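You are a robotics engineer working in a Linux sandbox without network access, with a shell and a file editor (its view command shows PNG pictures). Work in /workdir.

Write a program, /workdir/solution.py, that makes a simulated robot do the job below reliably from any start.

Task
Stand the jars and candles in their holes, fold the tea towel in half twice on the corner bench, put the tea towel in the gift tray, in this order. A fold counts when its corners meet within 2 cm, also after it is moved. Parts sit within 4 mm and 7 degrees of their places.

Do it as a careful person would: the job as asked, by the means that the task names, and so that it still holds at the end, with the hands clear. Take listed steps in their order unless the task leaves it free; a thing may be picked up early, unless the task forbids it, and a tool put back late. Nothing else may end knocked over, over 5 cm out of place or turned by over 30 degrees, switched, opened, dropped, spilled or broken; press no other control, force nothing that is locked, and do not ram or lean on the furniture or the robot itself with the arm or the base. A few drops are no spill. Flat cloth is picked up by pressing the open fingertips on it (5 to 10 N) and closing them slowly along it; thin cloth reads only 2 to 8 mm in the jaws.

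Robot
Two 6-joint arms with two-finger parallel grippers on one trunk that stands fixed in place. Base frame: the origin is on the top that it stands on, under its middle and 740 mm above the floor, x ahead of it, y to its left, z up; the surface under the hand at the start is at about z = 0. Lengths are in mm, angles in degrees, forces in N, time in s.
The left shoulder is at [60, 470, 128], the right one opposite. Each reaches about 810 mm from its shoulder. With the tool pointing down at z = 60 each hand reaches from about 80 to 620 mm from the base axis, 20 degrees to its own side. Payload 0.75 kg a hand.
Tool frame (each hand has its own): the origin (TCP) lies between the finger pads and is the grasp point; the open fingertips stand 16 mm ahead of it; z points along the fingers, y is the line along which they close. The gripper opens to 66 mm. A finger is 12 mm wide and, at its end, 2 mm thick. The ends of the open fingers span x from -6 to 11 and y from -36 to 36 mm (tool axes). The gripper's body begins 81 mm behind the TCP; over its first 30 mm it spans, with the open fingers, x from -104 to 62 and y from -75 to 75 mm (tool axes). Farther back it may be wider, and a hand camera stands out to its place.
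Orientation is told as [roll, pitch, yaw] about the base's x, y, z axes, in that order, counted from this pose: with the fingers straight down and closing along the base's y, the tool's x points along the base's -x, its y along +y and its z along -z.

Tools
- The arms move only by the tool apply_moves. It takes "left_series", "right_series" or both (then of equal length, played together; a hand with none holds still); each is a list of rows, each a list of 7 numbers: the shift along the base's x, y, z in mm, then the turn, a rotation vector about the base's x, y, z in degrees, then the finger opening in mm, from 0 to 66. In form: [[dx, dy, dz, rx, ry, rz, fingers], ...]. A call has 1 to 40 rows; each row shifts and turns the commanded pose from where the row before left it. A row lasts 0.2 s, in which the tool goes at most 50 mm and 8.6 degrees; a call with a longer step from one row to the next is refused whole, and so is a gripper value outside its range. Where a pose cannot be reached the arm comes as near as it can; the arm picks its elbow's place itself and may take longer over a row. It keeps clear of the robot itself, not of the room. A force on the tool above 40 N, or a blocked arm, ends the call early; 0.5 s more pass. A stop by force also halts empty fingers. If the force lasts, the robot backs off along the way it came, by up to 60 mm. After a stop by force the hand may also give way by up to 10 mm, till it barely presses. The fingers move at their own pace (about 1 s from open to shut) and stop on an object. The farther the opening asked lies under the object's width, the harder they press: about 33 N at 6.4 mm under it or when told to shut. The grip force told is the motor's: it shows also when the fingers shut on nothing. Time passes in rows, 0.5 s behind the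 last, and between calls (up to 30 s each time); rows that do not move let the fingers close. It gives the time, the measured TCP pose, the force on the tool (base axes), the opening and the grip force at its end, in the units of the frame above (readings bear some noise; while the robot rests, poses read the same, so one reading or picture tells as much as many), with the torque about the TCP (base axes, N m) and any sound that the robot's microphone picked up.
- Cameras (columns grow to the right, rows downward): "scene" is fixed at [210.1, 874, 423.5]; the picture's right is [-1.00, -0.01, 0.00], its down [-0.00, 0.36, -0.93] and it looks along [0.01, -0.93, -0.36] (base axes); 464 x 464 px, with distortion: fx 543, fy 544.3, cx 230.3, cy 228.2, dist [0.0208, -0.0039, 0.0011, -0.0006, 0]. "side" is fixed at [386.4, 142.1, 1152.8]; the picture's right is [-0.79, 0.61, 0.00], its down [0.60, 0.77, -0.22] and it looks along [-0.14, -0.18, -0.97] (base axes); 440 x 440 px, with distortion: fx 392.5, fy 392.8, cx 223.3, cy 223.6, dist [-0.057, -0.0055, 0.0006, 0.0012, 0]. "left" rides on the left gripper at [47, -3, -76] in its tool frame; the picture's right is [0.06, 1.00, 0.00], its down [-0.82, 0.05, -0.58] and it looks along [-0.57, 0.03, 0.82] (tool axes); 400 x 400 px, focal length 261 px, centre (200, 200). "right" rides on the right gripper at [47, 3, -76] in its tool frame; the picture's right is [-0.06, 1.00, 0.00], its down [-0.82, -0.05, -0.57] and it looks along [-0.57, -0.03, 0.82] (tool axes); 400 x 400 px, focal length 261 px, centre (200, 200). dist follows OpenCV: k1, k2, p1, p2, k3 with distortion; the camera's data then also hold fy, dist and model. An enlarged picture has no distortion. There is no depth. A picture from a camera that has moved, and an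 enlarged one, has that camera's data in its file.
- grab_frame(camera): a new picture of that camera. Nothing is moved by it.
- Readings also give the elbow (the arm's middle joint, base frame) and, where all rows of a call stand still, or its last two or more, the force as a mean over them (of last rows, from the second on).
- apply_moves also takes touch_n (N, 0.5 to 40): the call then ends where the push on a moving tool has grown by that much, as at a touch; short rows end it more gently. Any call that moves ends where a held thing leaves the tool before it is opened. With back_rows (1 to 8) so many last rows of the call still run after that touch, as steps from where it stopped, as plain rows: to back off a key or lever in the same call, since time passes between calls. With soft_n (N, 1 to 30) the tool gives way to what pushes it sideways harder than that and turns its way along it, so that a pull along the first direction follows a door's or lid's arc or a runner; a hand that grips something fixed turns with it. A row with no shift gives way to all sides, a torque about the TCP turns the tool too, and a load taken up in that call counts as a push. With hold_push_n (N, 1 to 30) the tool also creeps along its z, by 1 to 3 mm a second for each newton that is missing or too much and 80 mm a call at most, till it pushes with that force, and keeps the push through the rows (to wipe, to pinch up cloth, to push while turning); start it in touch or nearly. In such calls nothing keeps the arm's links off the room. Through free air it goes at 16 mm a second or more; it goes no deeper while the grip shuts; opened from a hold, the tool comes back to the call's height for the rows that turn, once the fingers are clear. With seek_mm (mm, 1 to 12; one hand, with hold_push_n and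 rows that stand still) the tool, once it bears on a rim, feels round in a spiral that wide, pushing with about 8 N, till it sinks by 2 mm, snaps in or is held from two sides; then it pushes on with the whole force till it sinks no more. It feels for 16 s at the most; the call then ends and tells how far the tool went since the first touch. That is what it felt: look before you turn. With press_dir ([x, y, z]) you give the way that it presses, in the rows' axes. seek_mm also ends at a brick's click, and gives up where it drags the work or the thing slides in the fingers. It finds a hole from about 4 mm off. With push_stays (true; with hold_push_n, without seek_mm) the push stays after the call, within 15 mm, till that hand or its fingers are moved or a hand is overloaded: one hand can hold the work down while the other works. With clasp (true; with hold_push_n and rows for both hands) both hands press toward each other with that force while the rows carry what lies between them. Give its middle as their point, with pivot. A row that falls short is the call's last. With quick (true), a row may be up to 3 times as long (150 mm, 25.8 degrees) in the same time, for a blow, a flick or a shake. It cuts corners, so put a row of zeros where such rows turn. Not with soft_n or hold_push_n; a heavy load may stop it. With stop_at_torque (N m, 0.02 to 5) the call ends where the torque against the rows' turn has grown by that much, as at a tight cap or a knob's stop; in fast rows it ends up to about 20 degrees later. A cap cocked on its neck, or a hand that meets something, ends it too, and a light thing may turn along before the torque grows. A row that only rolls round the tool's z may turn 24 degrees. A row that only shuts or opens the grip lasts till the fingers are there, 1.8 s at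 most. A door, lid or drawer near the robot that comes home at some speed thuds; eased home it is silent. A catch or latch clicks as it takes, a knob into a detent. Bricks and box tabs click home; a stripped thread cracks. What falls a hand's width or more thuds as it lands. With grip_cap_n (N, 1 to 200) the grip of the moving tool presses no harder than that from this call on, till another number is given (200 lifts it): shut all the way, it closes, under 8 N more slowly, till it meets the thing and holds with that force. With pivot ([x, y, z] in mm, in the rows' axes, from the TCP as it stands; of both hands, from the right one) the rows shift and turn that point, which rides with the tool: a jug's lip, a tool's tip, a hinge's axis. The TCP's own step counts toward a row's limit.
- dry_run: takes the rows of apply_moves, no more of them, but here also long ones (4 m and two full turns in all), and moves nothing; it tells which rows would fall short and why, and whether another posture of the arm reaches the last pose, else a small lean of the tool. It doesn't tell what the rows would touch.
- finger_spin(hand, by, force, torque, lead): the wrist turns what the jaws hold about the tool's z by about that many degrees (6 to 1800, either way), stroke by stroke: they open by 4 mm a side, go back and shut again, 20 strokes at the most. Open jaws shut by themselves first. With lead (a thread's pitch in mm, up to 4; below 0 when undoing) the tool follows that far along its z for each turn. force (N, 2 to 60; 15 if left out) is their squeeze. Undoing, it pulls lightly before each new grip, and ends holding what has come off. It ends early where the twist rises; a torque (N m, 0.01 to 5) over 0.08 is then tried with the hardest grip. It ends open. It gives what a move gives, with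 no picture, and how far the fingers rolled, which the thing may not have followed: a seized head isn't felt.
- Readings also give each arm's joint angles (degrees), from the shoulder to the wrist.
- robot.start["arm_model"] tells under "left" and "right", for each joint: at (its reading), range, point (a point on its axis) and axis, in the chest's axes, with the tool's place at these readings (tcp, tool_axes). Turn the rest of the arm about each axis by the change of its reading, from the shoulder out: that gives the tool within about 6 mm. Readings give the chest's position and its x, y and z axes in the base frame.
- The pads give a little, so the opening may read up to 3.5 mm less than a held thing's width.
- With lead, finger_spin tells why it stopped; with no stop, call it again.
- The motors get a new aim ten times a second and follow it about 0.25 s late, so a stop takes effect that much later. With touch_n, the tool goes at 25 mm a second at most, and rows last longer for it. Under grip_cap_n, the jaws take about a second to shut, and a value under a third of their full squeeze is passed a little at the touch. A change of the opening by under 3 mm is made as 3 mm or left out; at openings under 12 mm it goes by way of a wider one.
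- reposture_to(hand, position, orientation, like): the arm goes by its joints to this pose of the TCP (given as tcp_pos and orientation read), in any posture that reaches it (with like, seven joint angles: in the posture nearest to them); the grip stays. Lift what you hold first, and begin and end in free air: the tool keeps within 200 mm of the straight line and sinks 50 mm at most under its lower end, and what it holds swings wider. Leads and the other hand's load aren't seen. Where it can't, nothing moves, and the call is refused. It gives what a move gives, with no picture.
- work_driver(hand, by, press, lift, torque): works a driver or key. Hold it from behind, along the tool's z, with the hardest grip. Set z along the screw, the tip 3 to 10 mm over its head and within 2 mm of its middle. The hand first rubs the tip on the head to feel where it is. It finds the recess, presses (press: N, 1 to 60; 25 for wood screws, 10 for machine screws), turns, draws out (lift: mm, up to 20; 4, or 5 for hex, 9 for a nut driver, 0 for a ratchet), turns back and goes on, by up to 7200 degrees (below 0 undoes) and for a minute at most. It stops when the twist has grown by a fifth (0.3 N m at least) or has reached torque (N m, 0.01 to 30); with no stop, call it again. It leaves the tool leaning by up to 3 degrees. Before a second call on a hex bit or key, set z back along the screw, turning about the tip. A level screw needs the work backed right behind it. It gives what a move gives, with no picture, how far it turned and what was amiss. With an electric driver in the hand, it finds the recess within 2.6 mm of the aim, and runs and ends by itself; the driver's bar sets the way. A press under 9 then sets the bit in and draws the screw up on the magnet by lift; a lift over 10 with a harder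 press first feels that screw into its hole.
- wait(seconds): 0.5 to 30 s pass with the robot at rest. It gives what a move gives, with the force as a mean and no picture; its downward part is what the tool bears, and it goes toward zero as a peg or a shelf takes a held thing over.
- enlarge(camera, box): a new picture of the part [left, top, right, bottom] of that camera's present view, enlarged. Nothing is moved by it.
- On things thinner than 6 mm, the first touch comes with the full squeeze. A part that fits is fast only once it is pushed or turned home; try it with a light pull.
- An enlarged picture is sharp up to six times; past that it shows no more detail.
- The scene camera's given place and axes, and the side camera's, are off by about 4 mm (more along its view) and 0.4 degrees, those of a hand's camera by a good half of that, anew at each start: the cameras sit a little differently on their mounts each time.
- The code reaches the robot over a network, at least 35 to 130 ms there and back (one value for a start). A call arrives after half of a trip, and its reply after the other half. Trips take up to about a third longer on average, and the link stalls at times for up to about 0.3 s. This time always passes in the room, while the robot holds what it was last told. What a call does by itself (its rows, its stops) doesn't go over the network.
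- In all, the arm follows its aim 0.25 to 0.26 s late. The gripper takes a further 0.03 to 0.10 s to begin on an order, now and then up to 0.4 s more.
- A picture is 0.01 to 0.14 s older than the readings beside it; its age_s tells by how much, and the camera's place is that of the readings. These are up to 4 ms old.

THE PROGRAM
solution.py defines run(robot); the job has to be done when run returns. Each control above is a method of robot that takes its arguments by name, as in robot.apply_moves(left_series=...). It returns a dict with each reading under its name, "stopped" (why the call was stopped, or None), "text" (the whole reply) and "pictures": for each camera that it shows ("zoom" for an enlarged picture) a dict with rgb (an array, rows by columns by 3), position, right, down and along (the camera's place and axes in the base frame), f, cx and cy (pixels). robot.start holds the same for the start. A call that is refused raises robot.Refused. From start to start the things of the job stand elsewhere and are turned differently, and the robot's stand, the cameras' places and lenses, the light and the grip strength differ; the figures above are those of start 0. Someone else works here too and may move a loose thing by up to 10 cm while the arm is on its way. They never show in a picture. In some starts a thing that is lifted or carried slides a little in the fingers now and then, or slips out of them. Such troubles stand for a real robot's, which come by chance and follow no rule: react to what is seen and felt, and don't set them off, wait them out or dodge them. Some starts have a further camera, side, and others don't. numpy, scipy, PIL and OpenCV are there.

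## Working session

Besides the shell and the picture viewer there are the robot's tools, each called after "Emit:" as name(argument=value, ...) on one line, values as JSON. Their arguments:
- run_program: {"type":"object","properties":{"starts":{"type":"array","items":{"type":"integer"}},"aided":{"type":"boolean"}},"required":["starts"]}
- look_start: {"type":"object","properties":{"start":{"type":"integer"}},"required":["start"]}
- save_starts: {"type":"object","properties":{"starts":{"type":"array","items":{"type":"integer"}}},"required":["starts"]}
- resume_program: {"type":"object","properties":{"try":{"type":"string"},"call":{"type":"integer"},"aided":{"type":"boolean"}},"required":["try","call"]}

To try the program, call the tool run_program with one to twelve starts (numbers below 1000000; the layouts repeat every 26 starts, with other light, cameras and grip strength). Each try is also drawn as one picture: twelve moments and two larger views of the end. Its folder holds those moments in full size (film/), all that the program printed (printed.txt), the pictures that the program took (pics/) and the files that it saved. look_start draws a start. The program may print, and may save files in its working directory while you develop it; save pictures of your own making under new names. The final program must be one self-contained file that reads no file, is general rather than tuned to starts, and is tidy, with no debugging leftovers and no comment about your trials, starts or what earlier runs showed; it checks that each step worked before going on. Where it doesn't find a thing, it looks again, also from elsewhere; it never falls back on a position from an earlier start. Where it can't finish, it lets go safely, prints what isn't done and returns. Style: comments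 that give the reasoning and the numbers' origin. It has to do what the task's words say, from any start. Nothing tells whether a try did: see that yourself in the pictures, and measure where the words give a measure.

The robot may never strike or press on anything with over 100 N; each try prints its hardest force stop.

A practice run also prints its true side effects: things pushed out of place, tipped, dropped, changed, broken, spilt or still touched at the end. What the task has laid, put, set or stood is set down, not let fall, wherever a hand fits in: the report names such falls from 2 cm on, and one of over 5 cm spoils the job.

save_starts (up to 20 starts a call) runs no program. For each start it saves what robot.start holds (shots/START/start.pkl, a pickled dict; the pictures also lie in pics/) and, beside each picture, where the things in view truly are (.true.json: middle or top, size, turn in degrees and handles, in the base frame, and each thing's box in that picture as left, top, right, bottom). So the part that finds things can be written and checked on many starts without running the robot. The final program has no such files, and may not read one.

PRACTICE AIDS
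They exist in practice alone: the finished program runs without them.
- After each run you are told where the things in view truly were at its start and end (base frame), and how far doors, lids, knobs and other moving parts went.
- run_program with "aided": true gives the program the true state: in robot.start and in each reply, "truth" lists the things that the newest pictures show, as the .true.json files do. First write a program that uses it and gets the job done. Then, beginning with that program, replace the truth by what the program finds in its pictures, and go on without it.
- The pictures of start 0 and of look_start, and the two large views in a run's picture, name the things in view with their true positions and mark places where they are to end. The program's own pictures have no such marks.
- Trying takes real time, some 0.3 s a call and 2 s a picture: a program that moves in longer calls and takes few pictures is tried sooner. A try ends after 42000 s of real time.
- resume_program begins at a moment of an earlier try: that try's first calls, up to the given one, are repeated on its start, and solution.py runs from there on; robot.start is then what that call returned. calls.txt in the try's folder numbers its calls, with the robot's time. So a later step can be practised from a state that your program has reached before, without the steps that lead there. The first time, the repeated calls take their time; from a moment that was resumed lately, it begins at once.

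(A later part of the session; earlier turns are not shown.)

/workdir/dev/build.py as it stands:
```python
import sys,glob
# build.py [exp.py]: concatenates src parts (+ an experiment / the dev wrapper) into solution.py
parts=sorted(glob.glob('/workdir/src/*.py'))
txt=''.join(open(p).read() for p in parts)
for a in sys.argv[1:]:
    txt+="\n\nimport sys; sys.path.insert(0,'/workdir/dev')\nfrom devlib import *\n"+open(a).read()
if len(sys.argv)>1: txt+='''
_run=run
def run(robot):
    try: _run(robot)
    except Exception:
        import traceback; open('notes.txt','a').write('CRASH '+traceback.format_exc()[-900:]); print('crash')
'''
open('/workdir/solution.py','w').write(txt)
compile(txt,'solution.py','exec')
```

```bash
cd /workdir && cat src/85_fold.py src/88_stow.py src/72_stack_sight.py
```

```text
# ---------------------------------------------------------------- folding

# Half the size of the towel after one fold and after two: across the stripes, and along them.
HALF_SIZE, QUARTER_SIZE = vec(WIDTH / 2, LENGTH / 4), vec(WIDTH / 4, LENGTH / 4)


class Flap:
    """The hands' poses for the second fold, which turns the near side of the half over to the far one.

    `place` tells where the cloth lies that is so far along from the crease and across from the near
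    edge; `angle` points across; `shifts` tell how far beside that each hand sees it. The fingers are
    rolled toward the cloth that hangs from them."""

    # How far along, and how deep, each hand holds the edge.
    GRIPS = {LEFT: (165, 28), RIGHT: (9, 20)}

    def __init__(self, place, angle, shifts=None):
        self.angle = angle
        self.place = lambda hand, along, across: place(along, across) + (shifts[hand] if shifts else 0)

    def right(self, along, across, height, roll, lean=25):
        return tipped(RIGHT, self.place(RIGHT, along, across) + height * UP, self.angle, roll, [lean])

    def under(self, along, across, height=3, opening=50, roll=55):
        """The left hand with one finger under the edge."""
        return tipped(LEFT, self.place(LEFT, along, across) + height * UP, self.angle, roll, [25], opening)

    def swung(self, angle, height=None, beyond=0, opening=0):
        """Both hands with the edge swung over by that angle. The cloth's bend takes 18 mm off the way."""
        poses = {}
        # The left hand stands up early on the way, or its wrist would pass through the straight posture.
        for hand, first_roll, leans in ((LEFT, 45, (25, 14, 18, 30)), (RIGHT, 10, (25, 28, 32, 35))):
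            along, depth = self.GRIPS[hand]
            start, end = self.place(hand, along, depth), self.place(hand, along, WIDTH - depth)
            out, up, _ = toward(angle)
            place = start + (1 - out) / 2 * (end - start) + (beyond - 18 * angle / 180) * toward(self.angle)
            poses[hand] = tipped(hand, place + (height or 10 + 0.4 * up * norm(end - start)) * UP, self.angle,
                                 np.interp(angle, (0, 90, 180), (first_roll, 0, -32)),
                                 np.interp(angle, (0, 30, 75, 180), leans) + np.arange(0, 19, 2), opening)
        return poses

    def raised_edge(self):
        """The right hand holding the edge up, and the left one about to reach under it."""
        return {RIGHT: self.right(17, 24, 33, -15, 30), LEFT: self.under(64, -10, opening=66)}

    def key_steps(self):
        return [{RIGHT: self.right(9, 2, 2, 2, 15)}, self.raised_edge(), {LEFT: self.under(165, 28)},
                *map(self.swung, (15, 30, 45, 90)), self.swung(180, 11), self.swung(180, 12, 35, 20)]


class Folder(Spreader):
    """Folds the flat towel twice."""

    def stretch(self, spots, by):
        """Presses the two hands on these spots and moves them apart by that much, as measured."""
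        out = {hand: unit(spots[hand] - spots[OTHER[hand]]) for hand in HANDS}
        if not self.press_on({hand: [spots[hand], spots[hand] + by / 2 * out[hand]] for hand in HANDS}, 5):
            return
        goals = {hand: self.tip(hand) @ out[hand] + by / 2 for hand in HANDS}
        for _ in range(4):
            left = {hand: max(goals[hand] - self.tip(hand) @ out[hand], 0) for hand in HANDS}
            if sum(left.values()) < 1:
                break
            self.body.shift({hand: left[hand] * out[hand] for hand in HANDS}, rows=3, hold_push_n=5)
        self.lift_off(HANDS)

    def unshear(self, layers):
        """Takes out the shear by which the towel's ends would miss each other; gives its layers, or None.

        The weave keeps a shear even as it hangs. A pull along the shorter diagonal undoes it
        between the fingers; the first 4 mm of the pull spring back."""
        shear = lambda: np.radians(np.mean([layer.shear for layer in layers.values()]))
        first, far = shear(), max(min(layer.own[:, 0].max() for layer in layers.values()) - 15, 212)
        for _ in range(3):
            miss = first * LENGTH + (shear() - first) * (far - 20) + 5
            if abs(miss) < 6:
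                break
            us = {LEFT: 20, RIGHT: far} if miss > 0 else {LEFT: far, RIGHT: 20}
            self.stretch({hand: layers[hand].at(us[hand], 115 * SIDE[hand]) for hand in HANDS}, 4 + 0.85 * abs(miss))
            if not (layers := self.flat_layers(self.look())):
                break
        return layers

    def fold_across(self, layers):
        """The first fold: hangs the towel from its middle line and lays it down away from the robot; gives its middle.

        The far half, with the kink left from spreading, comes to lie below."""
        edges = {hand: layers[hand].at(LENGTH / 2 + 1, SIDE[hand] * WIDTH / 2) for hand in HANDS}
        ways = lambda: {hand: self.edge_grips(edges[hand], -SIDE[hand] * layers[hand].v) for hand in HANDS}
        above = {hand: lifted(path[0], 90) for hand, path in self.site.best_ways(ways(), PINCH)[0].items()}
        shifts = self.sight(above, layers, edges)
        edges = {hand: edges[hand] + shifts[hand] for hand in HANDS}
        if not (poses := self.take_up(ways(), again=0)):
            raise Slip
        ridge, across = (edges[LEFT] + edges[RIGHT]) / 2, unit(edges[LEFT] - edges[RIGHT])
        spans = {hand: (0, (place + axes @ TIP - ridge) @ across + SIDE[hand]) for hand, (place, axes) in poses.items()}
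        start = (ridge - self.lane_middle) @ toward(self.lane_angle)
        pose = lambda place, roll=0: self.facing_poses(place, self.lane_angle, spans, roll)
        # The hems meet the bench at a height of 182, on a gentle slope, so that even curled corners trail
        # and do not tuck under. The fingers end tipped toward the cloth, so that the ridge is laid flat too.
        laying = lambda middle: [pose(middle + along * toward(self.lane_angle) + height * UP, roll) for along, height, roll in (
            (-190, 215, 0), (-188, 192, 0), (-140, 177, 0), (-95, 158, 0), (-62, 137, 0), (-30, 108, 0),
            (15, 62, 0), (50, 30, -20), (80, 14, -45), (103, 36, -45))]
        middles = [self.in_lane(along, across) for along in range(-45, 46, 10) for across in range(-24, 25, 6)]
        costs = self.site.crowding(middles, self.lane_angle + 90, HALF_SIZE + [6, 10]) + [
            0.01 * norm(middle - self.in_lane(-10, 0)) for middle in middles]
        middle = cheapest(middles, costs, lambda middle: self.site.lack(laying(middle)[:1] + laying(middle)[-3:], 24))
        steps = laying(middle)
        self.carry([pose(self.in_lane(start, 0, 150)), pose(self.in_lane(start, 0, 215)), steps[0]], speed=110, rest=4)
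        self.carry(steps[1:-1], speed=100)
        self.body.fingers(HANDS, [24])
        self.carry([steps[-1], pose(middle + 103 * toward(self.lane_angle) + 100 * UP, -10)], speed=100)
        return middle

    def measure_half(self, middle, angle):
        """The half that should lie there, with its open end to the left of `angle`."""
        picture = self.look_over(LEFT, rectangle(middle, angle, HALF_SIZE + 20, 3))
        cloth = Cloth([picture], 4.0)
        top = top_layer(cloth, toward(angle - 90))
        return top and Half(top, cloth)

    def measure_quarter(self, middle, angle, hand=LEFT, height=6.0):
        """The folded towel that should lie there, with its open end to the left of `angle`."""
        picture = self.look_over(hand, rectangle(middle, angle, QUARTER_SIZE + 30, 3))
        cloth = Cloth([picture], height)
        return Quarter(cloth, angle) if cloth.mask.any() else None

    def slide_to(self, half, start, goal, handles):
        """Presses both hands on the folded towel and draws it from one pose to another."""
        way = self.site.way_for(half, start, goal, handles)
        # The fingers part a little as they go, which keeps the cloth between them taut.
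        return self.drag({hand: [middle + turn_z(angle) @ (handle + 5 * i / len(way) * unit(handle)) + 3 * UP
                                 for i, (middle, angle) in enumerate(way)] for hand, handle in handles.items()})

    def flap_lack(self, middle, angle):
        """How far the hands fall short of making the second fold on a half that lies so."""
        def place(along, across):
            return middle + turn_z(angle) @ vec(vec(across, along) - HALF_SIZE, 0)

        return self.site.lack(Flap(place, angle).key_steps(), 40)

    def turn_half(self, half):
        """Turns the half so that a stripe faces the robot, at a place where the hands can fold it; gives it, or None."""
        poses = [(vec(x, y, 0), angle) for x in range(270, 371, 10) for y in range(-20, 221, 10) for angle in range(-30, 31, 5)]
        costs = [self.site.crowding(middle, angle, HALF_SIZE + [0, 15]) + 0.03 * abs(angle - 5) + 0.01 * norm(middle - [315, 60, 0])
                 for middle, angle in poses]
        goal = cheapest(poses, costs, lambda pose: max(self.flap_lack(pose[0], pose[1] + off) for off in (-6, 6)))
        # At these corners the fingers pull most of the cloth after them, and push little ahead.
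        handles = {hand: SIDE[hand] * vec(100, 62, 0) for hand in HANDS}
        for _ in range(3):
            start = half.middle, half.angle
            half = self.measure_half(*(goal if self.slide_to(HALF_SIZE, start, goal, handles) else start))
            if not half or self.flap_lack(half.middle, half.angle) < 4:
                return half
        return None

    def fold_once(self):
        """Spreads the towel and folds it in half; gives the half, or None."""
        layers = self.unshear(self.spread())
        return layers and self.measure_half(self.fold_across(layers), self.lane_angle + 90)

    def sweep(self, poses, opening, inward):
        """Grips an edge: one finger stays on the cloth while the other sweeps in along the bench."""
        self.touch_down(poses, opening, 6)
        openings = [*range(opening, 11, -4), 0]
        rows = [vec(inward * (before - after) / 2, 0, 0, 0, after).tolist() for before, after in zip(openings, openings[1:])]
        if self.body.apply({hand: rows for hand in poses}, hold_push_n=6):
            self.body.fingers(poses, [0, 0])
        if self.empty(poses):
            raise Slip

    def fold_over(self, half):
        """The second fold: takes the near edge at both ends and turns it over.

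        The right hand sweeps the edge up at the crease, where the layers are one. That opens
        the way for a finger of the left hand, which runs along under both layers to the corner."""
        body, top = self.body, half.top
        layers = dict.fromkeys(HANDS, top)
        shifts = self.sight(Flap(half.at, half.angle).swung(90, 90), layers,
                            {hand: half.at(along, depth) for hand, (along, depth) in Flap.GRIPS.items()})
        flap = Flap(half.at, half.angle, shifts)
        self.sweep({RIGHT: flap.right(9, 2, 2, 2.15, 15)}, 40, top.v)
        poses = flap.raised_edge()
        self.carry([{RIGHT: poses[RIGHT]}], speed=80)
        # Wide open, the upper finger comes down well above the raised edge and beyond it.
        body.travel({LEFT: flap.under(100, -20, 50, 66)}, opening=66, height=100)
        self.carry([{LEFT: lifted(poses[LEFT], 14)}])
        body.settle({LEFT: poses[LEFT]}, speed=60)
        self.carry([{LEFT: flap.under(64, 30, opening=66)}], speed=60)
        self.carry([{LEFT: flap.under(110, 30, opening=66), RIGHT: flap.right(9, 20, 20, 10)}], speed=60, rest=0)
        self.carry([{LEFT: flap.under(165, 28, opening=66)}], speed=60)
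        for opening, roll in ((53, 55), (40, 53), (30, 50), (20, 47), (12, 45), (0, 45)):
            self.carry([{LEFT: flap.under(165, 28, 5, opening, roll)}], opening=opening, rest=0)
        body.fingers([LEFT], [0, 0])
        if self.empty(HANDS):
            raise Slip
        self.carry([flap.swung(angle) for angle in range(15, 91, 15)], speed=100, rest=2)
        # Lifting the edge drags the far side by up to 25 mm, so the landing is aimed anew.
        seen = self.shifts_seen(layers, {hand: half.at(along, WIDTH - depth) for hand, (along, depth) in Flap.GRIPS.items()}, 30)
        flap = Flap(half.at, half.angle, {hand: shifts[hand] if seen[hand] is None else seen[hand] for hand in HANDS})
        self.carry([flap.swung(angle) for angle in range(105, 151, 15)], speed=100, rest=0)
        self.carry([flap.swung(165), flap.swung(180, 11)], speed=60)
        self.carry([flap.swung(180, 11, 0, 20)], opening=20)
        self.carry([flap.swung(180, 12, 35, 20), flap.swung(180, 70, 40, 20)], speed=50)

    def fold_again(self, half):
        """Makes the second fold, as long as there is a neat half to make it on; gives the result, or None."""
        for _ in range(4):
            if half and half.neat and self.flap_lack(half.middle, half.angle) >= 4:
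                half = self.turn_half(half)
            if not (half and half.neat):
                break
            try:
                self.fold_over(half)
                return self.measure_quarter(half.at(LENGTH / 4, 3 * WIDTH / 4), half.angle)
            except Slip:
                self.set_down()
                half = self.measure_half(half.middle, half.angle)
        return None


# ---------------------------------------------------------------- putting the towel in the tray

class Scoop:
    """The hands' poses for taking the folded towel by the middle of the end that has the creases.

    `edge` is that middle and `angle` points from there along the towel. The right hand keeps its
    lean from first to last, so that the towel hangs square from it."""

    DEPTH, LEAN = 22, 20
    # Along and above `edge`, and the roll. The hem is drawn in over the bay's rim, which bends
    # all layers to trail, so that none tucks under; from then on the towel is kept just taut.
    LAYING = ((265, 255, 0), (265, 200, 0), (225, 178, 0), (185, 165, 0), (150, 153, 0), (112, 130, 10),
              (80, 94, 20), (48, 48, 30), (25, 19, 30))

    def __init__(self, edge, angle):
        self.edge, self.angle = edge, angle

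    def left(self, along, inside, height, roll, lean):
        """The left hand that far inside the second fold, which lies 70 mm beside the middle."""
        place = self.edge + along * toward(self.angle) + (70 - inside) * toward(self.angle + 90) + height * UP
        return {LEFT: tipped(LEFT, place, self.angle, roll, [lean])}

    def right(self, along, height, roll, opening=0):
        """Away from the bench, the roll gives way where the reach asks for that."""
        place = self.edge + along * toward(self.angle) + height * UP
        poses = [tipped(RIGHT, place, self.angle, roll + more, [self.LEAN], opening)
                 for more in ((0, 15, -15, 30, -30) if height > 120 else (0, 10, -10) if height > 30 else (0,))]
        return {RIGHT: max(poses, key=lambda pose: min(joint_margin(RIGHT, *pose), 3))}

    def at_corner(self):
        return self.left(2, 11, 3, 3, 15)

    def raised(self, height=42):
        return self.left(24, 17, height, -15, 35)

    def under(self, along, height=3, opening=66):
        return self.right(along, height, 52, opening)

    def lifting(self):
        """Up and over the towel, so that it is hardly dragged."""
        return [self.right(*step) for step in ((42, 36, 40), (75, 100, 30), (75, 165, 25), (50, 255, 15))]

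    def taking(self):
        return [self.at_corner(), self.raised() | self.under(-12), self.under(self.DEPTH), *self.lifting()]

    def laying(self):
        return [self.right(*step) for step in self.LAYING]

    def leaving(self):
        return [self.right(13, 32, 30), self.right(-10, 90, 20)]


class Packer(Folder):
    """Carries the folded towel into the tray's bay."""

    def bay_scoop(self):
        """The better of the two ways round in which the towel fits the bay."""
        tray = self.eyes.tray
        scoops = [Scoop(tray.to_base(BAY_MIDDLE, 0) - LENGTH / 4 * toward(angle), angle)
                  for angle in (tray.pose[2], tray.pose[2] + 180)]
        return min(scoops, key=lambda scoop: self.site.lack(scoop.laying() + scoop.leaving(), 10))

    def scoop_lack(self, middle, angle):
        """How far the hands fall short of taking up a folded towel that lies so."""
        return self.site.lack(Scoop(middle - LENGTH / 4 * toward(angle + 90), angle + 90).taking(), 50)

    def turn_quarter(self, quarter):
        """Turns the folded towel so that its creases face the robot, where the hands can take it; gives it, or None."""
        poses = [(vec(x, y, 0), angle) for x in range(300, 441, 10) for y in range(-60, 121, 10) for angle in range(-100, -39, 5)]
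        costs = [self.site.crowding(middle, angle, QUARTER_SIZE + 10) + 0.03 * abs(angle + 80) + 0.01 * norm(middle - quarter.middle)
                 for middle, angle in poses]
        goal = cheapest(poses, costs, lambda pose: max(self.scoop_lack(pose[0], pose[1] + off) for off in (-7, 7)))
        handles = {hand: SIDE[hand] * vec(-35, 70, 0) for hand in HANDS}
        for _ in range(3):
            if not quarter or self.scoop_lack(quarter.middle, quarter.angle) < 3:
                return quarter
            start = quarter.middle, quarter.angle
            quarter = self.measure_quarter(*(goal if self.slide_to(QUARTER_SIZE, start, goal, handles) else start))
        return None

    def take_quarter(self, quarter):
        """Takes all four layers in the right hand; gives the scoop.

        A finger only pushes a flat crease ahead of it. So the left hand first raises the corner
        at which all layers are one, and the finger goes in below."""
        body, scoop = self.body, Scoop(quarter.crease, quarter.angle + 90)
        self.sweep(scoop.at_corner(), 40, toward(scoop.angle))
        self.carry([scoop.raised()], speed=80)
        body.travel(scoop.under(-25, 50), opening=66, height=100)
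        self.carry([scoop.under(-12, 17)])
        body.settle(scoop.under(-12), speed=60)
        self.carry([scoop.under(scoop.DEPTH)], speed=60)
        self.carry([scoop.under(scoop.DEPTH, 8) | scoop.raised(30)], speed=60, rest=0)
        for opening in (53, 40, 30, 20, 12, 0):
            self.carry([scoop.under(scoop.DEPTH, 8, opening)], opening=opening, rest=0)
        body.fingers([RIGHT], [0, 0])
        body.fingers([LEFT], [24])
        self.carry([scoop.left(24, -10, 90, -15, 35)], speed=100)
        body.park([LEFT])
        if self.empty([RIGHT]):
            raise Slip
        return scoop

    def lay_in_bay(self, scoop):
        body, bay = self.body, self.bay_scoop()
        self.carry(scoop.lifting(), speed=100)
        steps = bay.laying()
        if body.travel(steps[0], speed=140, rest=4):
            raise Slip
        self.carry(steps[1:], speed=90)
        body.fingers([RIGHT], [24])
        self.carry(bay.leaving(), speed=60)
        return self.measure_in_bay()

    def measure_in_bay(self):
        return self.measure_quarter(self.eyes.tray.to_base(BAY_MIDDLE, 0), self.bay_scoop().angle - 90, RIGHT, 12.0)

    def stow(self, quarter):
        """Puts the towel in the bay, as long as it lies neatly folded on the bench; gives it as it lies there, or None."""
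        for _ in range(4):
            quarter = quarter and quarter.neat and self.turn_quarter(quarter)
            if not (quarter and quarter.neat):
                break
            locate_tray(self.body, self.eyes)
            try:
                return self.lay_in_bay(self.take_quarter(quarter))
            except Slip:
                self.set_down()
                quarter = self.measure_quarter(quarter.middle, quarter.angle)
        return None

    def fold_and_stow(self):
        """Folds the towel and puts it in the bay; whatever spoils a fold, it is spread out anew."""
        for _ in range(5):
            try:
                if stowed := self.stow(self.fold_again(self.fold_once())):
                    return stowed
            except Slip:
                self.set_down()
        raise Trouble("the tea towel cannot be folded neatly")


# ---------------------------------------------------------------- measuring the folded towel

class Half:
    """The towel folded once: its top layer, counted from the open end, and the outline of both layers.

    A layer that ends short may be hidden, but it makes the outline larger than that of a neat half."""

    def __init__(self, top, cloth):
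        def beyond(starts, way):
            return float(np.median([cloth.reach(start, way) for start in starts]))

        self.top, self.middle, self.angle = top, top.at(LENGTH / 4, 0), top.angle + 90
        # For each side (the sign of v): the outline's u at the open end and at the crease, and its v at the corner.
        vs = {side: side * np.arange(90, 121, 5) for side in (1, -1)}
        end = {side: 30 - beyond(top.at(30, vs[side]), -top.u) for side in vs}
        self.crease = {side: 160 + beyond(top.at(160, vs[side]), top.u) for side in vs}
        edge = {side: side * (100 + beyond(top.at(np.arange(15, 50, 5), side * 100), side * top.v)) for side in vs}
        self.drift = (edge[1] + edge[-1]) / 2
        # By how much the layers miss each other at the worse corner; the crease's bulge adds 3 mm to the length.
        self.miss = np.hypot(edge[1] - edge[-1] - WIDTH, max(2 * abs(self.crease[side] - end[side] - LENGTH / 2 - 3) for side in vs))
        self.neat = len(top.own) >= 8 and self.miss < 19

    def at(self, along, across):
        """The place so far from the crease and from the near side, midway between the layers."""
        return self.top.at(self.crease[-1] - along, across - WIDTH / 2 + self.drift * along / (LENGTH / 2 - 30))


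class Quarter:
    """The towel folded twice, as the rectangle round its outline; its open end lies to the left of `angle`."""

    def __init__(self, cloth, near_angle):
        middle, size, angle = cv2.minAreaRect(cloth.rim[:, :2].astype(np.float32))
        quarters = round((near_angle - angle) / 90)
        self.middle, self.angle = vec(middle, 0), angle + 90 * quarters
        self.width, self.length = size[::-1] if quarters % 2 else size
        self.fill = cloth.mask.sum() / (self.width * self.length)
        inward = toward(self.angle + 90)
        self.crease = self.middle - cloth.reach(self.middle, -inward) * inward
        # Layers that miss each other by 2 cm make the outline 1 cm larger than that of a neat towel.
        self.neat = abs(self.width - 142) < 13 and abs(self.length - 201) < 14 and self.fill > 0.85
```

```bash
cd /workdir && cat src/70_cloth_sight.py
```

```text
# ---------------------------------------------------------------- seeing the towel

# The towel and its print, measured in pictures: a stripe along each long edge, and six columns
# of three trees between them, which all point across the towel the same way.
LENGTH, WIDTH = 390.0, 270.0
STRIPE_INSET, STRIPE_WIDTH = 18.6, 10.0
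TREE_COLUMNS, TREE_ROWS = 32.5 + 65.0 * np.arange(6), -68.5 + 66.0 * np.arange(3)
HALF_TREE = np.array([[26, 0], [11, 8.7], [10.4, 4.4], [-1, 12.3], [-1.7, 6.9], [-13.8, 16], [-13.7, 3.3], [-19, 3.1]])
TREE = np.vstack([HALF_TREE, HALF_TREE[:0:-1] * [1, -1]])
TREE_AREA = 665.0


def border(mask):
    """The cells along the mask's longest outline, anticlockwise."""
    return max(cv2.findContours(mask.astype(np.uint8), cv2.RETR_EXTERNAL, cv2.CHAIN_APPROX_NONE)[0], key=len)[::-1, 0]


def smooth_mean(image, weight, sigma):
    """The weighted mean around each cell; worked out at an eighth of the size, for speed."""
    small = lambda full: blur(cv2.resize(full.astype(np.float32), None, fx=1 / 8, fy=1 / 8,
                                         interpolation=cv2.INTER_AREA), sigma / 8)
    overall = (image * weight).sum() / max(weight.sum(), 1)
    return cv2.resize((small(image * weight) + 1e-3 * overall) / (small(weight) + 1e-3), image.shape[::-1])


def cloth_colours(picture, plan, height):
    """Per cell: how white it is (0 on the bench, 1 on the towel), and whether it is red or green."""
    seen = plan.draw(picture.lens, shrink(picture.free, 2), height) > 0.99
    warmth, yellow, redness, light = (plan.draw(picture.lens, channel, height) for channel in (
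        blur(picture.warmth, 0.6), picture.yellow, picture.redness, picture.light))
    red = seen & (yellow < -0.45) & (redness > 0.4) & (light > 14)
    green = seen & (yellow > 0.25) & (redness < -0.22) & (warmth < 0) & (light > 14)
    pale = seen & (abs(yellow) < 0.15) & (abs(warmth) < 0.25) & (light > 45)
    # White and bench differ little, and by the light: both are measured here, in and around the
    # print, from which hardly any white lies farther than 40 mm.
    away = distance_to((red | green) & (blur(pale, 12) > 0.3))
    plain, white = pale & (away > 40) & (abs(warmth) < 0.09), pale & (away > 6) & (away < 12)
    blue = plan.draw(picture.lens, blur(picture.rgb[..., 2], 0.5), height)

    def toward_white(channel, bench, usual):
        above = channel - smooth_mean(channel, bench, 40)
        return above / (max(np.median(above[white]), usual / 2) if white.sum() > 300 else usual)

    cool = toward_white(-warmth, plain & (warmth > smooth_mean(warmth, plain, 40) - 0.04), 0.1)
    bright = toward_white(np.log(blue + 3), plain & (blue > 0.97 * smooth_mean(blue, plain, 40)), 0.3)
    # Shade warms the white, yet leaves it brighter than the bench; only folds are darker than that.
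    # Where it is overexposed, it has no colour to go by.
    whiteness = np.maximum(cool, (cool + np.minimum(bright, 1)) / 2) * (pale & (away < 75))
    whiteness[seen & (light > 245) & (blue > 205) & (away < 40)] = 1
    # Both inks are dark in blue, and their true edge lies halfway down to that.
    dark = seen & (blue < 0.62 * cv2.dilate(cv2.erode(blue, disc(1)), disc(7)))
    red, green = (shrink(ink, 2) | dark & grow(ink, 2) for ink in (red, green))
    return np.dstack([whiteness, red, green]), seen


class Cloth:
    """The towel from above, at 1 mm a cell.

    Each cell comes from the picture that shows it finest, or from the `favoured` hand's if that shows it."""

    plan = Plan((20, -620), (640, 480), 1.0)

    def __init__(self, pictures, height=2.0, favoured=None):
        colours, best = np.zeros(self.plan.shape + (3,), np.float32), np.zeros(self.plan.shape)
        for picture in pictures:
            if not hasattr(picture, "drawn"):
                offset = self.plan.points(height) - picture.lens.place
                drawn, seen = cloth_colours(picture, self.plan, height)
                picture.drawn = drawn, seen * picture.lens.focal * abs(offset[..., 2]) / (offset ** 2).sum(2)
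            fineness = picture.drawn[1] * (100 if picture.hand == favoured else 1)
            colours[fineness > best] = picture.drawn[0][fineness > best]
            best = np.maximum(best, fineness)
        self.pictures = pictures
        self.seen = best > 0
        self.whiteness, red, green = colours[..., 0], colours[..., 1] > 0, colours[..., 2] > 0
        white = grow(shrink(self.whiteness > 0.5, 1), 1)
        ink = (red | green) & grow(white, 20)
        whole = pieces(grow(shrink(shrink(grow(white | ink, 5), 5), 2), 2), 2000)
        whole = max(whole, key=lambda piece: min((piece & ink).sum(), (piece & white).sum()), default=white & False)
        self.mask = ndimage.binary_fill_holes(whole)
        self.red, self.ink = red & grow(self.mask, 2), ink & grow(self.mask, 2)

    def at(self, mask, points):
        return sample(mask.astype(np.float32), self.plan.cell(points))

    def distance(self, points):
        return sample(distance_to(self.mask), self.plan.cell(points), 200.0)

    @property
    def middle(self):
        return vec(self.plan.xy[self.mask].mean(0), 0)

    @property
    def rim(self):
        return raised(self.plan.place(border(self.mask)), 0)

    def farthest_from(self, place):
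        rim = self.rim
        return rim[np.linalg.norm(rim - place, axis=1).argmax()]

    @property
    def span(self):
        end = self.farthest_from(self.middle)
        return norm(self.farthest_from(end) - end)

    @property
    def whole(self):
        return self.mask.any() and not (grow(self.mask, 5) & ~self.seen).any()

    def stripes(self):
        """The red that has smooth sides, as a tree has not, or is longer than a tree."""
        found = np.zeros_like(self.red)
        for piece in pieces(self.red, 150):
            cells = np.argwhere(piece).astype(np.float32)
            _, sides, _ = cv2.minAreaRect(cells)
            thick = distance_to(~piece).max()
            if max(sides) > 58 or (max(sides) > 26 and thick < 8 and len(cells) > 1.45 * thick * max(sides)):
                found |= piece
        return found

    def trees(self):
        """Place and heading of each tree that shows whole and undistorted, so on flat cloth."""
        stencil = Plan((-45, -45), (45, 45), 0.5)
        shape = cv2.fillPoly(np.zeros(stencil.shape, np.float32), [stencil.cell(TREE).round().astype(np.int32)], 1)
        found = []
        for piece in pieces(self.ink, 0.7 * TREE_AREA):
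            points = self.plan.xy[piece]
            if len(points) > 1.5 * TREE_AREA:
                continue
            middle = points.mean(0)
            inside = lambda angle: sample(shape, stencil.cell((points - middle) @ turn_z(angle)[:2, :2])).sum()
            angle = max(range(0, 360, 6), key=inside)
            angle = max(range(angle - 4, angle + 5), key=inside)
            if inside(angle) > 0.7 * (len(points) + TREE_AREA - inside(angle)):
                found.append((vec(middle, 0), angle))
        return found

    def trace_stripe(self, start, way):
        """The stripe's middle line in steps of 5 mm, as far as it is even and nearly straight."""
        line, offsets, red = [start], np.arange(-12, 12.1, 0.5), self.red.astype(np.float32)
        while len(line) < LENGTH / 5:
            ahead, across = line[-1] + 5 * way, np.cross(UP, way)
            runs, _ = ndimage.label(sample(red, self.plan.cell(ahead + offsets[:, None] * across)) > 0.5)
            run = offsets[runs == runs[len(runs) // 2]]
            if not runs[len(runs) // 2] or abs(np.ptp(run) - STRIPE_WIDTH) > 3.5 or abs(run.mean()) > 2:
                break
            line.append(ahead + run.mean() * across)
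            way = unit(2 * way + unit(line[-1] - line[max(len(line) - 4, 0)]))
        return np.array(line)

    def stripe_lines(self):
        """The middle lines of the even stretches of stripe."""
        red, lines = self.plan.xy[self.red], []
        seeds = self.plan.xy[self.stripes() & (abs(distance_to(~self.red) - STRIPE_WIDTH / 2) < 1.2)]
        while len(seeds):
            seed = seeds[len(seeds) // 2]
            near = red[np.linalg.norm(red - seed, axis=1) < 14]
            start, way = vec(near.mean(0), 0), vec(np.linalg.eigh(np.cov(near.T))[1][:, 1], 0)
            line = np.vstack([self.trace_stripe(start, -way)[:0:-1], self.trace_stripe(start, way)])
            seeds = seeds[np.linalg.norm(seeds[:, None] - np.vstack([seed, line[:, :2]]), axis=2).min(1) > 8]
            if len(line) > 6:
                lines.append(line)
        return lines

    def reach(self, start, way):
        """How far the cloth goes on from `start`."""
        on_cloth = self.at(self.mask, start + np.arange(0, 150, 0.5)[:, None] * way) > 0.5
        return 0.5 * np.cumprod(on_cloth).sum()

    def corners(self):
        """The ends of those stripes that have their hem open beside them and run out at the outline."""
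        found = []
        for whole, order, side in product(self.stripe_lines(), (1, -1), (1, -1)):
            line = whole[::order]
            ways = ndimage.uniform_filter1d(np.gradient(line, axis=0), 5, axis=0, mode="nearest") / 5
            cloth = lambda inward: self.at(self.mask, line + inward * side * np.cross(UP, ways)) > 0.5
            hem_open = np.convolve(cloth(-10) & cloth(24) & ~cloth(-26), np.ones(4), "valid") == 4
            if hem_open.any():
                first = hem_open.argmax()
                behind = [self.reach(line[first] + inward * side * np.cross(UP, ways[first]), -ways[first])
                          for inward in (-10, 0, 20, 40)]
                square = behind[1] < 22 and abs(behind[0] - behind[1]) < 6
                start = behind[1] if square else max(behind)
                if start < 90:
                    found.append(Corner(line[first:], start, side, square))
        return found


class Corner:
    """A corner with its stripe, which lies open from `start` to `length` mm from the towel's end.

    `side` is 1 if the towel lies to the left of that stripe, else -1."""

    def __init__(self, line, start, side, square):
        self.line, self.start, self.side, self.square = line, start, side, square
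        self.run = start + vec(0, np.cumsum(np.linalg.norm(np.diff(line, axis=0), axis=1)))
        self.length = self.run[-1]
        self.merit = min(self.length - start, 110) - 0.5 * start + 30 * square

    def on_line(self, u):
        return vec([np.interp(u, self.run, column) for column in self.line.T])

    def way(self, u=0.0):
        u = min(max(u, self.start + 15), self.length - 15)
        return unit(self.on_line(u + 15) - self.on_line(u - 15))

    def at(self, u, inward=0.0):
        way = self.way(u)
        return self.on_line(u) + min(u - self.start, 0) * way + inward * self.side * np.cross(UP, way)


def open_corners(cloth):
    """The corners that either hand sees; raised cloth hides some of them from the other one."""
    found = [corner for hand in HANDS for corner in Cloth(cloth.pictures, favoured=hand).corners()]
    found.sort(key=lambda corner: -corner.merit)
    return [corner for i, corner in enumerate(found)
            if all(norm(corner.at(0) - better.at(0)) > 25 or corner.side != better.side for better in found[:i])]


class Layer:
    """A flat stretch of the towel in its own measures: u from one end, v from its middle line."""

    def __init__(self, own, places):
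        self.own, self.places = own, places
        a, b = own - own.mean(0), (places - places.mean(0))[:, :2]
        self.angle = heading(((a * b).sum(), (a[:, 0] * b[:, 1] - a[:, 1] * b[:, 0]).sum()))
        self.u, self.v = toward(self.angle), toward(self.angle + 90)
        # The weave shears by a few degrees; that is allowed for as far as the trees tell of it.
        rigid = np.array([self.u, self.v])
        self.weave = rigid + np.linalg.solve(a.T @ a + 2000 * np.eye(2), a.T @ (raised(b, 0) - a @ rigid))
        self.origin = places.mean(0) - own.mean(0) @ self.weave
        self.misfit = places - self.origin - own @ self.weave
        self.shear = wrap(heading(self.weave[0]) - heading(self.weave[1]) + 90)

    def counted_from(self, u):
        return Layer(self.own - [u, 0], self.places)

    def shift_at(self, place, trees, within):
        """How far the layer has moved at that place, by these trees as seen anew; None if none is near one of its own."""
        pairs = [(old, new - old, wrap(2 * (angle - heading(self.weave[1]))) / 2)
                 for new, angle in trees for old in self.places if norm(new - old) < within]
        if not pairs:
            return None
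        olds, shifts, turns = map(np.array, zip(*pairs))
        weights = (np.linalg.norm(olds - place, axis=1) + 30) ** -3
        weights /= weights.sum()
        levers = olds - weights @ olds
        # A tree's heading tells as much about a turn as its place does on a lever of 25 mm.
        turned = weights @ (np.cross(levers, shifts)[:, 2] + 25 ** 2 * np.radians(turns)) / (weights @ (levers ** 2).sum(1) + 25 ** 2)
        return weights @ shifts + turned * np.cross(UP, place - weights @ olds)

    def at(self, u, v):
        """Where that point of the cloth lies, going mostly by the trees nearest to it."""
        own = np.stack(np.broadcast_arrays(u, v), -1)
        weights = (((own[..., None, :] - self.own) ** 2).sum(-1) + 30 ** 2) ** -2.0
        return self.origin + own @ self.weave + weights @ self.misfit / weights.sum(-1)[..., None]


def top_layer(cloth, way):
    """The largest set of trees that stand as printed, as a layer whose u runs most nearly along `way`.

    Its first column is taken for the towel's first."""
    trees = cloth.trees()
    places = np.array([place for place, _ in trees])
    pitch = vec(np.diff(TREE_COLUMNS)[0], np.diff(TREE_ROWS)[0])
    best = []
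    for first, (_, angle) in enumerate(trees):
        alike = np.array([abs(wrap(other - angle)) < 15 for _, other in trees])
        grid, across = {first: np.zeros(2)}, angle
        # Grown from tree to neighbouring tree, so that a slight bend does not add up.
        for _ in range(6):
            for known, new in product(list(grid), np.flatnonzero(alike)):
                step = (places[new] - places[known]) @ np.array([toward(across - 90), toward(across)]).T
                cells = np.round(step / pitch)
                if new not in grid and abs(cells).max() == 1 and norm(step - cells * pitch) < 6 + 2 * (len(grid) < 2):
                    grid[new] = grid[known] + cells
            if len(grid) > 1:
                across = Layer(np.array(list(grid.values())) * pitch, places[list(grid)]).angle + 90
        best = max(best, list(grid.items()), key=len)
    if len(best) < 2:
        return None
    cells, places = np.array([cell for _, cell in best]), places[[index for index, _ in best]]
    cells -= cells.min(0)
    if cells[:, 1].max() > 2:
        return None

    def stripes_shown(layer):
        return sum(cloth.at(cloth.red, layer.at(np.arange(10, 180, 5), side * (WIDTH / 2 - STRIPE_INSET))).mean()
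                   for side in (1, -1))

    sign = np.sign(Layer(cells * pitch, places).u @ way)
    us = TREE_COLUMNS[0] + (sign * cells[:, 0] - (sign * cells[:, 0]).min()) * pitch[0]
    return max((Layer(np.c_[us, sign * TREE_ROWS[cells[:, 1].astype(int) + row]], places)
                for row in range(3 - int(cells[:, 1].max()))), key=stripes_shown)
```

```bash
cd /workdir && python3 dev/build.py && head -40 solution.py && wc -l solution.py && grep -n "open(\|pickle\|import" solution.py
```

```text
from itertools import combinations, product

import numpy as np
import cv2
from scipy import ndimage
from scipy.optimize import least_squares, linear_sum_assignment
from scipy.spatial.transform import Rotation, Slerp

# All lengths are in mm, all angles in degrees, all places in the base frame.

LEFT, RIGHT = "left", "right"
HANDS = (LEFT, RIGHT)
SIDE = {LEFT: 1, RIGHT: -1}
OTHER = {LEFT: RIGHT, RIGHT: LEFT}
UP = np.array([0.0, 0.0, 1.0])


class Trouble(Exception):
    """A step did not work, and trying it again did not help."""


class Slip(Exception):
    """A hand missed the towel or lost it."""


# ---------------------------------------------------------------- geometry

def vec(*parts):
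    return np.hstack(parts).astype(float)


def on_bench(v):
    return vec(v[:2], 0)


def norm(v):
    return float(np.linalg.norm(v))


def unit(v):
2896 solution.py
1:from itertools import combinations, product
3:import numpy as np
4:import cv2
5:from scipy import ndimage
6:from scipy.optimize import least_squares, linear_sum_assignment
7:from scipy.spatial.transform import Rotation, Slerp
```

Emit:
run_program(starts=[106,113])

```text
start 106: the program ran to its end; ended at 916 s after 537 calls; force stops 0; side effects: none; picture: runs/119_start106/film.png
truly, at the start (base frame, mm): gift tray middle [317.0, -305.0, 12.0], turned -74.0 degrees; jam jar middle [256.0, 394.0, 33.0], turned -90.0 degrees; jam jar middle [330.0, 394.0, 33.0], turned -90.0 degrees; jam jar middle [404.0, 394.0, 33.0], turned -90.0 degrees; beeswax candle middle [256.0, 326.0, 41.0], turned -90.0 degrees; beeswax candle middle [352.0, 326.0, 41.0], turned -94.0 degrees; beeswax candle middle [404.0, 326.0, 41.0], turned -90.0 degrees; tea towel middle [339.0, 25.0, 21.0], its own corners [[338.0, 143.0, 2.0], [279.0, 7.0, 2.0], [370.0, -80.0, 1.0], [404.0, 107.0, 1.0]], 23% lying open; corner bench top [300.0, 28.0, 0.0], turned -90.0 degrees; gift tray top [262.0, -320.0, 6.0], turned -74.0 degrees; plywood goods board middle [330.0, 362.0, 5.0], turned -90.0 degrees; green t-shirt middle [378.0, 560.0, 35.0], its own corners (two of the hem, then the upper outer ends) [[281.0, 539.0, 2.0], [371.0, 525.0, 1.0], [450.0, 489.0, 1.0], [344.0, 658.0, 1.0]], the middle of its top edge [476.0, 599.0, 8.0], 22% lying open
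truly, at the end (base frame, mm): gift tray middle [315.0, -301.0, 12.0], turned -75.0 degrees; jam jar middle [453.0, -341.0, 33.0], turned 116.0 degrees; jam jar middle [414.0, -196.0, 33.0], turned 150.0 degrees; jam jar middle [434.0, -269.0, 33.0], turned 96.0 degrees; beeswax candle middle [356.0, -212.0, 41.0], turned 169.0 degrees; beeswax candle middle [376.0, -284.0, 41.0], turned 159.0 degrees; beeswax candle middle [395.0, -357.0, 41.0], turned -174.0 degrees; tea towel middle [248.0, -320.0, 9.0], its own corners [[212.0, -426.0, 7.0], [211.0, -428.0, 10.0], [207.0, -425.0, 13.0], [226.0, -408.0, 13.0]], 27% lying open; corner bench top [300.0, 28.0, 0.0], turned -90.0 degrees; gift tray top [260.0, -316.0, 6.0], turned -75.0 degrees; plywood goods board middle [330.0, 362.0, 5.0], turned -90.0 degrees; green t-shirt middle [378.0, 560.0, 35.0], its own corners (two of the hem, then the upper outer ends) [[281.0, 539.0, 2.0], [371.0, 525.0, 1.0], [450.0, 489.0, 1.0], [344.0, 658.0, 1.0]], the middle of its top edge [476.0, 599.0, 8.0], 22% lying open

start 113: the program ran to its end; ended at 893 s after 517 calls; force stops 0; side effects: none; picture: runs/119_start113/film.png
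truly, at the start (base frame, mm): gift tray middle [327.0, -303.0, 12.0], turned 157.0 degrees; jam jar middle [295.0, 295.0, 33.0], turned -171.0 degrees; jam jar middle [380.0, 270.0, 33.0], turned 83.0 degrees; jam jar middle [459.0, 285.0, 33.0], turned -93.0 degrees; beeswax candle middle [315.0, 240.0, 41.0], turned 51.0 degrees; beeswax candle middle [381.0, 221.0, 41.0], turned -93.0 degrees; beeswax candle middle [455.0, 217.0, 41.0], turned -93.0 degrees; tea towel middle [395.0, -53.0, 22.0], its own corners [[411.0, 55.0, 1.0], [348.0, -68.0, 1.0], [418.0, -161.0, 1.0], [480.0, 23.0, 1.0]], 23% lying open; corner bench top [350.0, -72.0, 0.0], turned -90.0 degrees; gift tray top [349.0, -250.0, 6.0], turned 157.0 degrees; plywood goods board middle [383.0, 257.0, 5.0], turned -93.0 degrees; green t-shirt middle [428.0, 460.0, 35.0], its own corners (two of the hem, then the upper outer ends) [[331.0, 439.0, 2.0], [421.0, 425.0, 1.0], [500.0, 389.0, 1.0], [394.0, 558.0, 1.0]], the middle of its top edge [526.0, 499.0, 8.0], 22% lying open
truly, at the end (base frame, mm): gift tray middle [333.0, -289.0, 12.0], turned 160.0 degrees; jam jar middle [363.0, -430.0, 33.0], turned 78.0 degrees; jam jar middle [221.0, -379.0, 33.0], turned 0.0 degrees; jam jar middle [292.0, -404.0, 33.0], turned 156.0 degrees; beeswax candle middle [383.0, -373.0, 41.0], turned -2.0 degrees; beeswax candle middle [241.0, -322.0, 41.0], turned -160.0 degrees; beeswax candle middle [312.0, -347.0, 41.0], turned -178.0 degrees; tea towel middle [350.0, -233.0, 10.0], its own corners [[289.0, -140.0, 7.0], [288.0, -141.0, 9.0], [290.0, -138.0, 13.0], [286.0, -159.0, 12.0]], 26% lying open; corner bench top [350.0, -72.0, 0.0], turned -90.0 degrees; gift tray top [352.0, -235.0,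 6.0], turned 160.0 degrees; plywood goods board middle [383.0, 257.0, 5.0], turned -93.0 degrees; green t-shirt middle [428.0, 460.0, 35.0], its own corners (two of the hem, then the upper outer ends) [[331.0, 439.0, 2.0], [421.0, 425.0, 1.0], [500.0, 389.0, 1.0], [394.0, 558.0, 1.0]], the middle of its top edge [526.0, 499.0, 8.0], 22% lying open
```

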